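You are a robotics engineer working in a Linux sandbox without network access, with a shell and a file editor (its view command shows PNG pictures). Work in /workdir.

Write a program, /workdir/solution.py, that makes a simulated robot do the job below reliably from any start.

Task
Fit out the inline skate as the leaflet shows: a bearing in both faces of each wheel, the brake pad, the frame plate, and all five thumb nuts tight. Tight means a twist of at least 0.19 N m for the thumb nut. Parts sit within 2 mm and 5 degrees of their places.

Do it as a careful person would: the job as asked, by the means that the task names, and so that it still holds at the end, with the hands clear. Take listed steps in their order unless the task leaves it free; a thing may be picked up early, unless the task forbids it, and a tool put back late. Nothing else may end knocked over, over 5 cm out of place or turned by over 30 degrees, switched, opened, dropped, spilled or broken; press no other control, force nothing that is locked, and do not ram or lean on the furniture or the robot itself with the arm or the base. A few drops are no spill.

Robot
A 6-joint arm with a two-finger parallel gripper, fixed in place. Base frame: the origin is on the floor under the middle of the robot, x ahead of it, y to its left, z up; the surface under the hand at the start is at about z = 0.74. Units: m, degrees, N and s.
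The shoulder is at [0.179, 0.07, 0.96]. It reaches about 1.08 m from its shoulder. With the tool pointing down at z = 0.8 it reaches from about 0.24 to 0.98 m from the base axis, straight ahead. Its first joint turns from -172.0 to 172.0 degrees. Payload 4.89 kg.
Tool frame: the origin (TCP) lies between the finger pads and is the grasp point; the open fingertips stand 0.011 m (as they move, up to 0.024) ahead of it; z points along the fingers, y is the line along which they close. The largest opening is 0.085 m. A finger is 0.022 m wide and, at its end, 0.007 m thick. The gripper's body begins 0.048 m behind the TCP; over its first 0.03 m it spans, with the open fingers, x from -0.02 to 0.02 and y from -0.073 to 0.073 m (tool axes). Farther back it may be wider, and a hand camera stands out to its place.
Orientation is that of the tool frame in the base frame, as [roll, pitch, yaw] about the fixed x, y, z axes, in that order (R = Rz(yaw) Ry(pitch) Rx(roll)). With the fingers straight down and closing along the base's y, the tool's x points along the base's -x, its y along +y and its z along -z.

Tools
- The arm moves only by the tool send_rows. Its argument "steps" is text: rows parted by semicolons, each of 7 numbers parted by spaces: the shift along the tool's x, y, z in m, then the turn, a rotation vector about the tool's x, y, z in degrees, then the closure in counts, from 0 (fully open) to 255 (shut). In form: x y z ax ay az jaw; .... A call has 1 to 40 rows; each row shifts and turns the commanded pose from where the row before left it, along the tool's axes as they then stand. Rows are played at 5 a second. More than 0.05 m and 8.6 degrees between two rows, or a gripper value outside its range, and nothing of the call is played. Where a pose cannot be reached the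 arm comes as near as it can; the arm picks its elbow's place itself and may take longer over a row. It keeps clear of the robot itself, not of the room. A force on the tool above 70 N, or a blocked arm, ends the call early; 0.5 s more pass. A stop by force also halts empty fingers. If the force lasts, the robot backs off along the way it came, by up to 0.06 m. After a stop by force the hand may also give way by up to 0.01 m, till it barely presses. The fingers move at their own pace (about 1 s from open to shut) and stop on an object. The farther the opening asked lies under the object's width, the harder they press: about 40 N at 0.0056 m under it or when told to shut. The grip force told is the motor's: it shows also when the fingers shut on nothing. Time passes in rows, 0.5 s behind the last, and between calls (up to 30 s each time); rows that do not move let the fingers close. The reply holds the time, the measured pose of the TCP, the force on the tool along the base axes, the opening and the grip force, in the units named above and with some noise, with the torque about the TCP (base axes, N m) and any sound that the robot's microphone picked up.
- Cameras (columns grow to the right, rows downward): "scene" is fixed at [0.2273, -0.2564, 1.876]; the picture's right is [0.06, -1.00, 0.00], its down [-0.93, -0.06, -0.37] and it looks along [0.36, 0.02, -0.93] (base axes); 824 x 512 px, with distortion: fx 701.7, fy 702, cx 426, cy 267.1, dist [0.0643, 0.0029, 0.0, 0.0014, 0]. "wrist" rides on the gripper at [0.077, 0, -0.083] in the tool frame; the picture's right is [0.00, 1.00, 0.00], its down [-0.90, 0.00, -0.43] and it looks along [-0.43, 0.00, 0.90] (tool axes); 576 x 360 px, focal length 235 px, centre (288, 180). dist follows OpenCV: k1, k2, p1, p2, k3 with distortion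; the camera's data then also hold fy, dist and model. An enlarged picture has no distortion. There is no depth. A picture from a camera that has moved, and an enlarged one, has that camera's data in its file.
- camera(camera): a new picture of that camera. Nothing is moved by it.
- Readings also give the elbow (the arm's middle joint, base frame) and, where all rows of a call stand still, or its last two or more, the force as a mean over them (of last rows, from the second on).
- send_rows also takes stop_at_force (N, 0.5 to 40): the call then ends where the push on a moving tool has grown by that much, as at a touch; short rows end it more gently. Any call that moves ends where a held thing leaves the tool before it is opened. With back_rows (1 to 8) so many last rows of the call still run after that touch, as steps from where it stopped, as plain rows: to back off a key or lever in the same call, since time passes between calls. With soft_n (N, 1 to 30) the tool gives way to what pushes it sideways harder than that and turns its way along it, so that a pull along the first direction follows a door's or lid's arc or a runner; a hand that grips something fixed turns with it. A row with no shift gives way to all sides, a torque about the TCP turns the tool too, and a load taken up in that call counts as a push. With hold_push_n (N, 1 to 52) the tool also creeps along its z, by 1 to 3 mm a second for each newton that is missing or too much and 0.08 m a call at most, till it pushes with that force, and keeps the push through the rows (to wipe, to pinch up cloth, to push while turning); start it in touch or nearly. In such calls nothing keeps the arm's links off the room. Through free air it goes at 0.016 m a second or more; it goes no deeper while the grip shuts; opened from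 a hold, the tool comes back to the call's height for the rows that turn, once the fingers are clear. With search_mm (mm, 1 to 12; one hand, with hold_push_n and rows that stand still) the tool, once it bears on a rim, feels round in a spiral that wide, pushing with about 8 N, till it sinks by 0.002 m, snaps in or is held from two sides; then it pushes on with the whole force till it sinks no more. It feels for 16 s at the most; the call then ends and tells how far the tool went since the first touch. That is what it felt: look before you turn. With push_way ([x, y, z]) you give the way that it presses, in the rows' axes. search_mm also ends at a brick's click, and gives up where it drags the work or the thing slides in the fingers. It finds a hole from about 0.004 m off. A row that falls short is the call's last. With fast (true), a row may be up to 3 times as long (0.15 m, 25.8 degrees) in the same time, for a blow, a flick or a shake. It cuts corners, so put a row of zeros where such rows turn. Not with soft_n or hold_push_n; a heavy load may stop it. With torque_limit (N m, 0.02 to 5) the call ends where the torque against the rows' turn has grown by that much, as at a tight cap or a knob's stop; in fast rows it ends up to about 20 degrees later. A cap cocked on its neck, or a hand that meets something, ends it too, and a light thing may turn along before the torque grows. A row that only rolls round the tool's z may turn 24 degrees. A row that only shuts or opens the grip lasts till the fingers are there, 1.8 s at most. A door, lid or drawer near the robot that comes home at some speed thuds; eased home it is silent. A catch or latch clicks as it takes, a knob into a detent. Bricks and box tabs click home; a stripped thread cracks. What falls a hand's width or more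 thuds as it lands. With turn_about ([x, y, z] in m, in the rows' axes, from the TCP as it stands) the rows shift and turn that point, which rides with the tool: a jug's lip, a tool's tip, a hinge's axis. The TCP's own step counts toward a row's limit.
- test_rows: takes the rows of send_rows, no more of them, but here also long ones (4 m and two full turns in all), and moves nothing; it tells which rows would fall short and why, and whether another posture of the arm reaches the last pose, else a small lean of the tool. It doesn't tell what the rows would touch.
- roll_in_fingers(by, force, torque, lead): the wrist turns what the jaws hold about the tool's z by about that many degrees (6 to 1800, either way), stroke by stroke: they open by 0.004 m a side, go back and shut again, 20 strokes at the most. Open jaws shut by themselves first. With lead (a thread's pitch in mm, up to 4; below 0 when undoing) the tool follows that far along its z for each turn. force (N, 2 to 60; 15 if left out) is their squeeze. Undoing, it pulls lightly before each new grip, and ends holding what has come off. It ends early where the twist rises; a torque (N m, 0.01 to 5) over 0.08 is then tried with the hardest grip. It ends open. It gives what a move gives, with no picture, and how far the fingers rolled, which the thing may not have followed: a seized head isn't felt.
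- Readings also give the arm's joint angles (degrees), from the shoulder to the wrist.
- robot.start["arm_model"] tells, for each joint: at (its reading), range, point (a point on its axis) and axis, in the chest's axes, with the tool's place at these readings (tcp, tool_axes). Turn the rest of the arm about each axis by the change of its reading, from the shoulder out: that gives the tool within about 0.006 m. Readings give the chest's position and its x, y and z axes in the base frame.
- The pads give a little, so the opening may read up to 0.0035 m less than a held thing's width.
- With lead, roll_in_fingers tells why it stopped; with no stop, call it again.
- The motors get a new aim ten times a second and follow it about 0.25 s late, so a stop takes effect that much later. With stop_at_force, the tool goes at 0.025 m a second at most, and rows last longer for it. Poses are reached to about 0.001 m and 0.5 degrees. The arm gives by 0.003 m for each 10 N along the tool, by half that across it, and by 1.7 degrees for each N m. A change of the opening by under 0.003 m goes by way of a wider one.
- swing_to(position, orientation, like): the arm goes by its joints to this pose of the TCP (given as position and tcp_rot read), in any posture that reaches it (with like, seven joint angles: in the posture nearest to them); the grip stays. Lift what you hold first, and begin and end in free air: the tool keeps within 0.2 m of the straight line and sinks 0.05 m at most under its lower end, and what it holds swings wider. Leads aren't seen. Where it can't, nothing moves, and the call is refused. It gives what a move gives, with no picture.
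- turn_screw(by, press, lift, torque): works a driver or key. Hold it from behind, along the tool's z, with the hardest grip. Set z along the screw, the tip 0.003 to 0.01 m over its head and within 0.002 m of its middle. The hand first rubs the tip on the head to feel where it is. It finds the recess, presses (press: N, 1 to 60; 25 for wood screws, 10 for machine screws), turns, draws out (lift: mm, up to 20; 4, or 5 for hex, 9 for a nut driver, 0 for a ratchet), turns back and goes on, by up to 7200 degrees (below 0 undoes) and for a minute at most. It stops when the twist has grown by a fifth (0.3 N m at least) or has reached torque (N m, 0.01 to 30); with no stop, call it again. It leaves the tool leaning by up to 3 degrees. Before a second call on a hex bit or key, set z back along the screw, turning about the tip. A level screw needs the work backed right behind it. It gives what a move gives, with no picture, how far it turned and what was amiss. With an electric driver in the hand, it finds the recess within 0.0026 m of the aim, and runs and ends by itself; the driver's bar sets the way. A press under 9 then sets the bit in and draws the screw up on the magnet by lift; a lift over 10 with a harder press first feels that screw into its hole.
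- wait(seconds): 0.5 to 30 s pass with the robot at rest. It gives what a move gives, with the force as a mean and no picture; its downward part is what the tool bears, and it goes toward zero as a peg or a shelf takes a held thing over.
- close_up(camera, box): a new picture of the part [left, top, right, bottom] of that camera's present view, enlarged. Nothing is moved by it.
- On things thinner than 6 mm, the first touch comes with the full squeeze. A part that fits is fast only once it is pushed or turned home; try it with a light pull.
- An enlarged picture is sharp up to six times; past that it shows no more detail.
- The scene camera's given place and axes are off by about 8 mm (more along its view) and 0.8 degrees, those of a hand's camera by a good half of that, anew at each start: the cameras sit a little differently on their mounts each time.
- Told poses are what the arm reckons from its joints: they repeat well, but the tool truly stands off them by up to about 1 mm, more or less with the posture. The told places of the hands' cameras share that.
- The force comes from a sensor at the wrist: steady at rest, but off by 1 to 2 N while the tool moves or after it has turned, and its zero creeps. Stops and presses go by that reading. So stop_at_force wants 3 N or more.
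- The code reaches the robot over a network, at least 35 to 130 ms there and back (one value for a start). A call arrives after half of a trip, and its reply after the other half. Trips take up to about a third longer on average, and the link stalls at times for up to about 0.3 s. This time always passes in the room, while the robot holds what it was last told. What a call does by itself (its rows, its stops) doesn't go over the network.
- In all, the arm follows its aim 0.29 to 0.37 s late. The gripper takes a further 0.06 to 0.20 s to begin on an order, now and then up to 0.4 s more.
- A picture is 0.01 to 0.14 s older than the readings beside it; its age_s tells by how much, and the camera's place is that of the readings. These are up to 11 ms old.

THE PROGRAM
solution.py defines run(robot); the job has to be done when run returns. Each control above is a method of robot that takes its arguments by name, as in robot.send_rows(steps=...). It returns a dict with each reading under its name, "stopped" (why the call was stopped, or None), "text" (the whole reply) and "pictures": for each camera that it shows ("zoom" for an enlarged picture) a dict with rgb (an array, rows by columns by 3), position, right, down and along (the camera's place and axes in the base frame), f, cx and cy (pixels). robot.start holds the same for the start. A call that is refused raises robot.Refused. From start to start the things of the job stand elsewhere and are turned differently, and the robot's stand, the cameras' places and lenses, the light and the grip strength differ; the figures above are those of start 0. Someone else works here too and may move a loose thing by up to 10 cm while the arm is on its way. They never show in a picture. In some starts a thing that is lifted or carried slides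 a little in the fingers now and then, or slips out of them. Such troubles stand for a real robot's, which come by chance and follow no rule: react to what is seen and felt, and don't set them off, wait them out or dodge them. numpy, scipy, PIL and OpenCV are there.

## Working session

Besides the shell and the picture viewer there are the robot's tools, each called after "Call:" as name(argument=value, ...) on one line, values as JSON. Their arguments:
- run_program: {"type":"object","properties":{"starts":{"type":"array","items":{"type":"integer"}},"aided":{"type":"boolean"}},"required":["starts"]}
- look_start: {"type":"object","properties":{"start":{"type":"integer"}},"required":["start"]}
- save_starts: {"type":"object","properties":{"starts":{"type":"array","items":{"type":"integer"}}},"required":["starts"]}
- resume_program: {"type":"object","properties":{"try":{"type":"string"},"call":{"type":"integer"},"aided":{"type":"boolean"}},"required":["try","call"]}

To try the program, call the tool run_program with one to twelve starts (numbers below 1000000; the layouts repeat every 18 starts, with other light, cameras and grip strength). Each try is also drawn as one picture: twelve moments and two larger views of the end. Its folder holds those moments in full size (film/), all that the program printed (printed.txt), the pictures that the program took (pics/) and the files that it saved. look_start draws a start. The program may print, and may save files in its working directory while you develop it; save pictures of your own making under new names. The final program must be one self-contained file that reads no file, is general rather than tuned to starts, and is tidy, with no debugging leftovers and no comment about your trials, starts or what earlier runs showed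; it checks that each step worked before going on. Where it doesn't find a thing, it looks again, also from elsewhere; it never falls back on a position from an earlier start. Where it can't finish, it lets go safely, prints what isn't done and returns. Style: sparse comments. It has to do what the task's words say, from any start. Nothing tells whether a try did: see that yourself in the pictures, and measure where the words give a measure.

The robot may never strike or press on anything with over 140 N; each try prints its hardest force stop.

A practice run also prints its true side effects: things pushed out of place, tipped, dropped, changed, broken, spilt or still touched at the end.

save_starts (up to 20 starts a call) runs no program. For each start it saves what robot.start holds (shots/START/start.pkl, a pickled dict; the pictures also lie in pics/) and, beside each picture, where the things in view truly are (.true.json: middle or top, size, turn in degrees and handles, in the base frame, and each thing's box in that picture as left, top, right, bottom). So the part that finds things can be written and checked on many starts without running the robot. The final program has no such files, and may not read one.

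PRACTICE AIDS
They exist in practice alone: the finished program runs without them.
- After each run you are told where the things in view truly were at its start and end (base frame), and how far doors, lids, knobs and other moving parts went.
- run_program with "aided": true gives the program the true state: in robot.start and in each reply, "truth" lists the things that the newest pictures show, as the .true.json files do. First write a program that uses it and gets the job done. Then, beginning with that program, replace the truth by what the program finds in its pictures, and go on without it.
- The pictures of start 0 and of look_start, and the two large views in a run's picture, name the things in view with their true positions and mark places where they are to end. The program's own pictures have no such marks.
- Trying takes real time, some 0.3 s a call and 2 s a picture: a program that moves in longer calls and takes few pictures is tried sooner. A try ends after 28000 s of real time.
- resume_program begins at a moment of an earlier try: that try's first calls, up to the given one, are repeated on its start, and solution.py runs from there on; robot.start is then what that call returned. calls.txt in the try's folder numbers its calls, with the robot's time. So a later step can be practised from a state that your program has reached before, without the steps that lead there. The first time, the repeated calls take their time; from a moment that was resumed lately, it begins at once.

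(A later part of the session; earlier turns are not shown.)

View /workdir/view/slips.png

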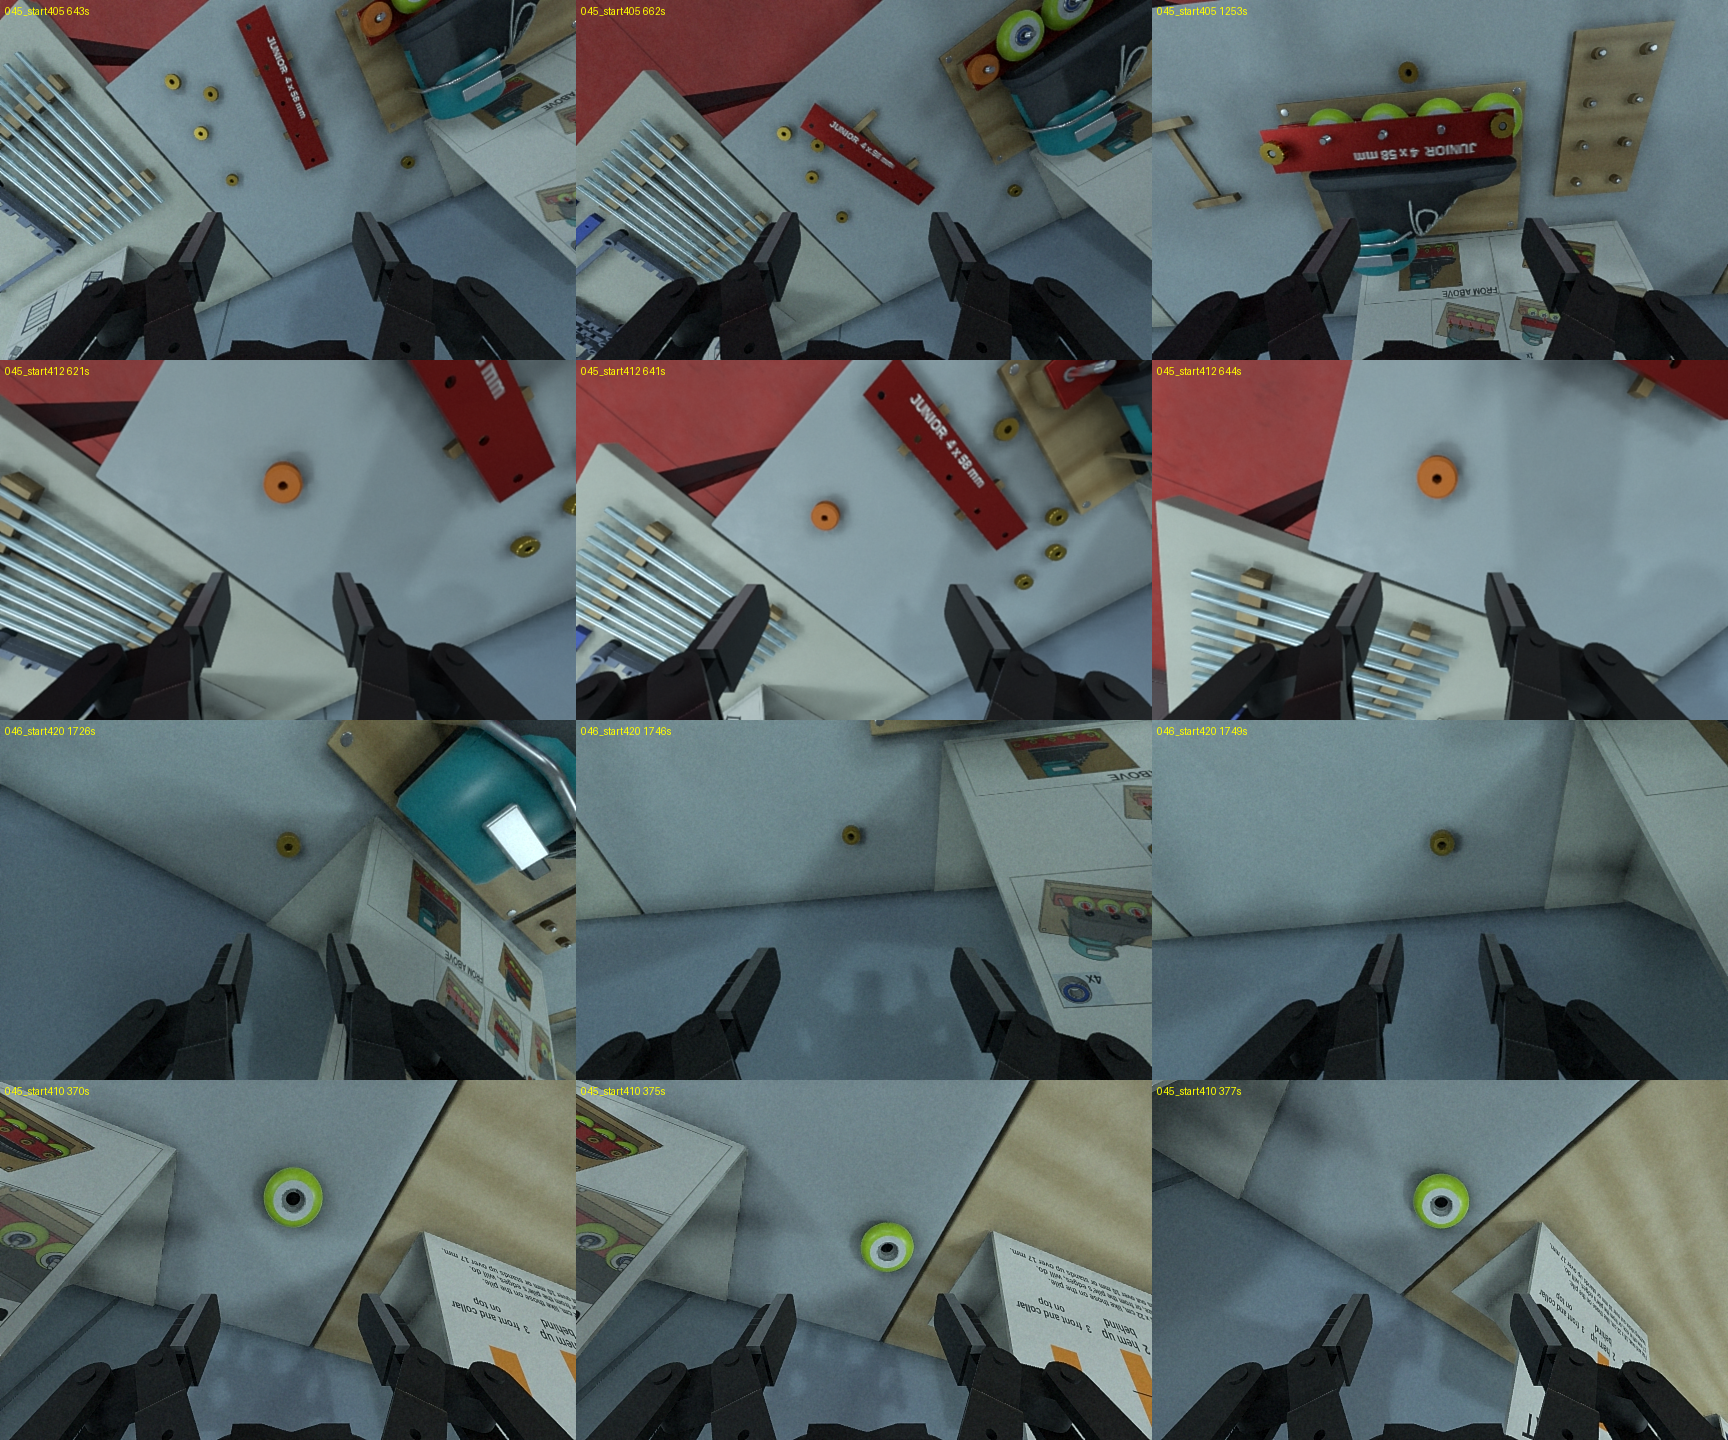

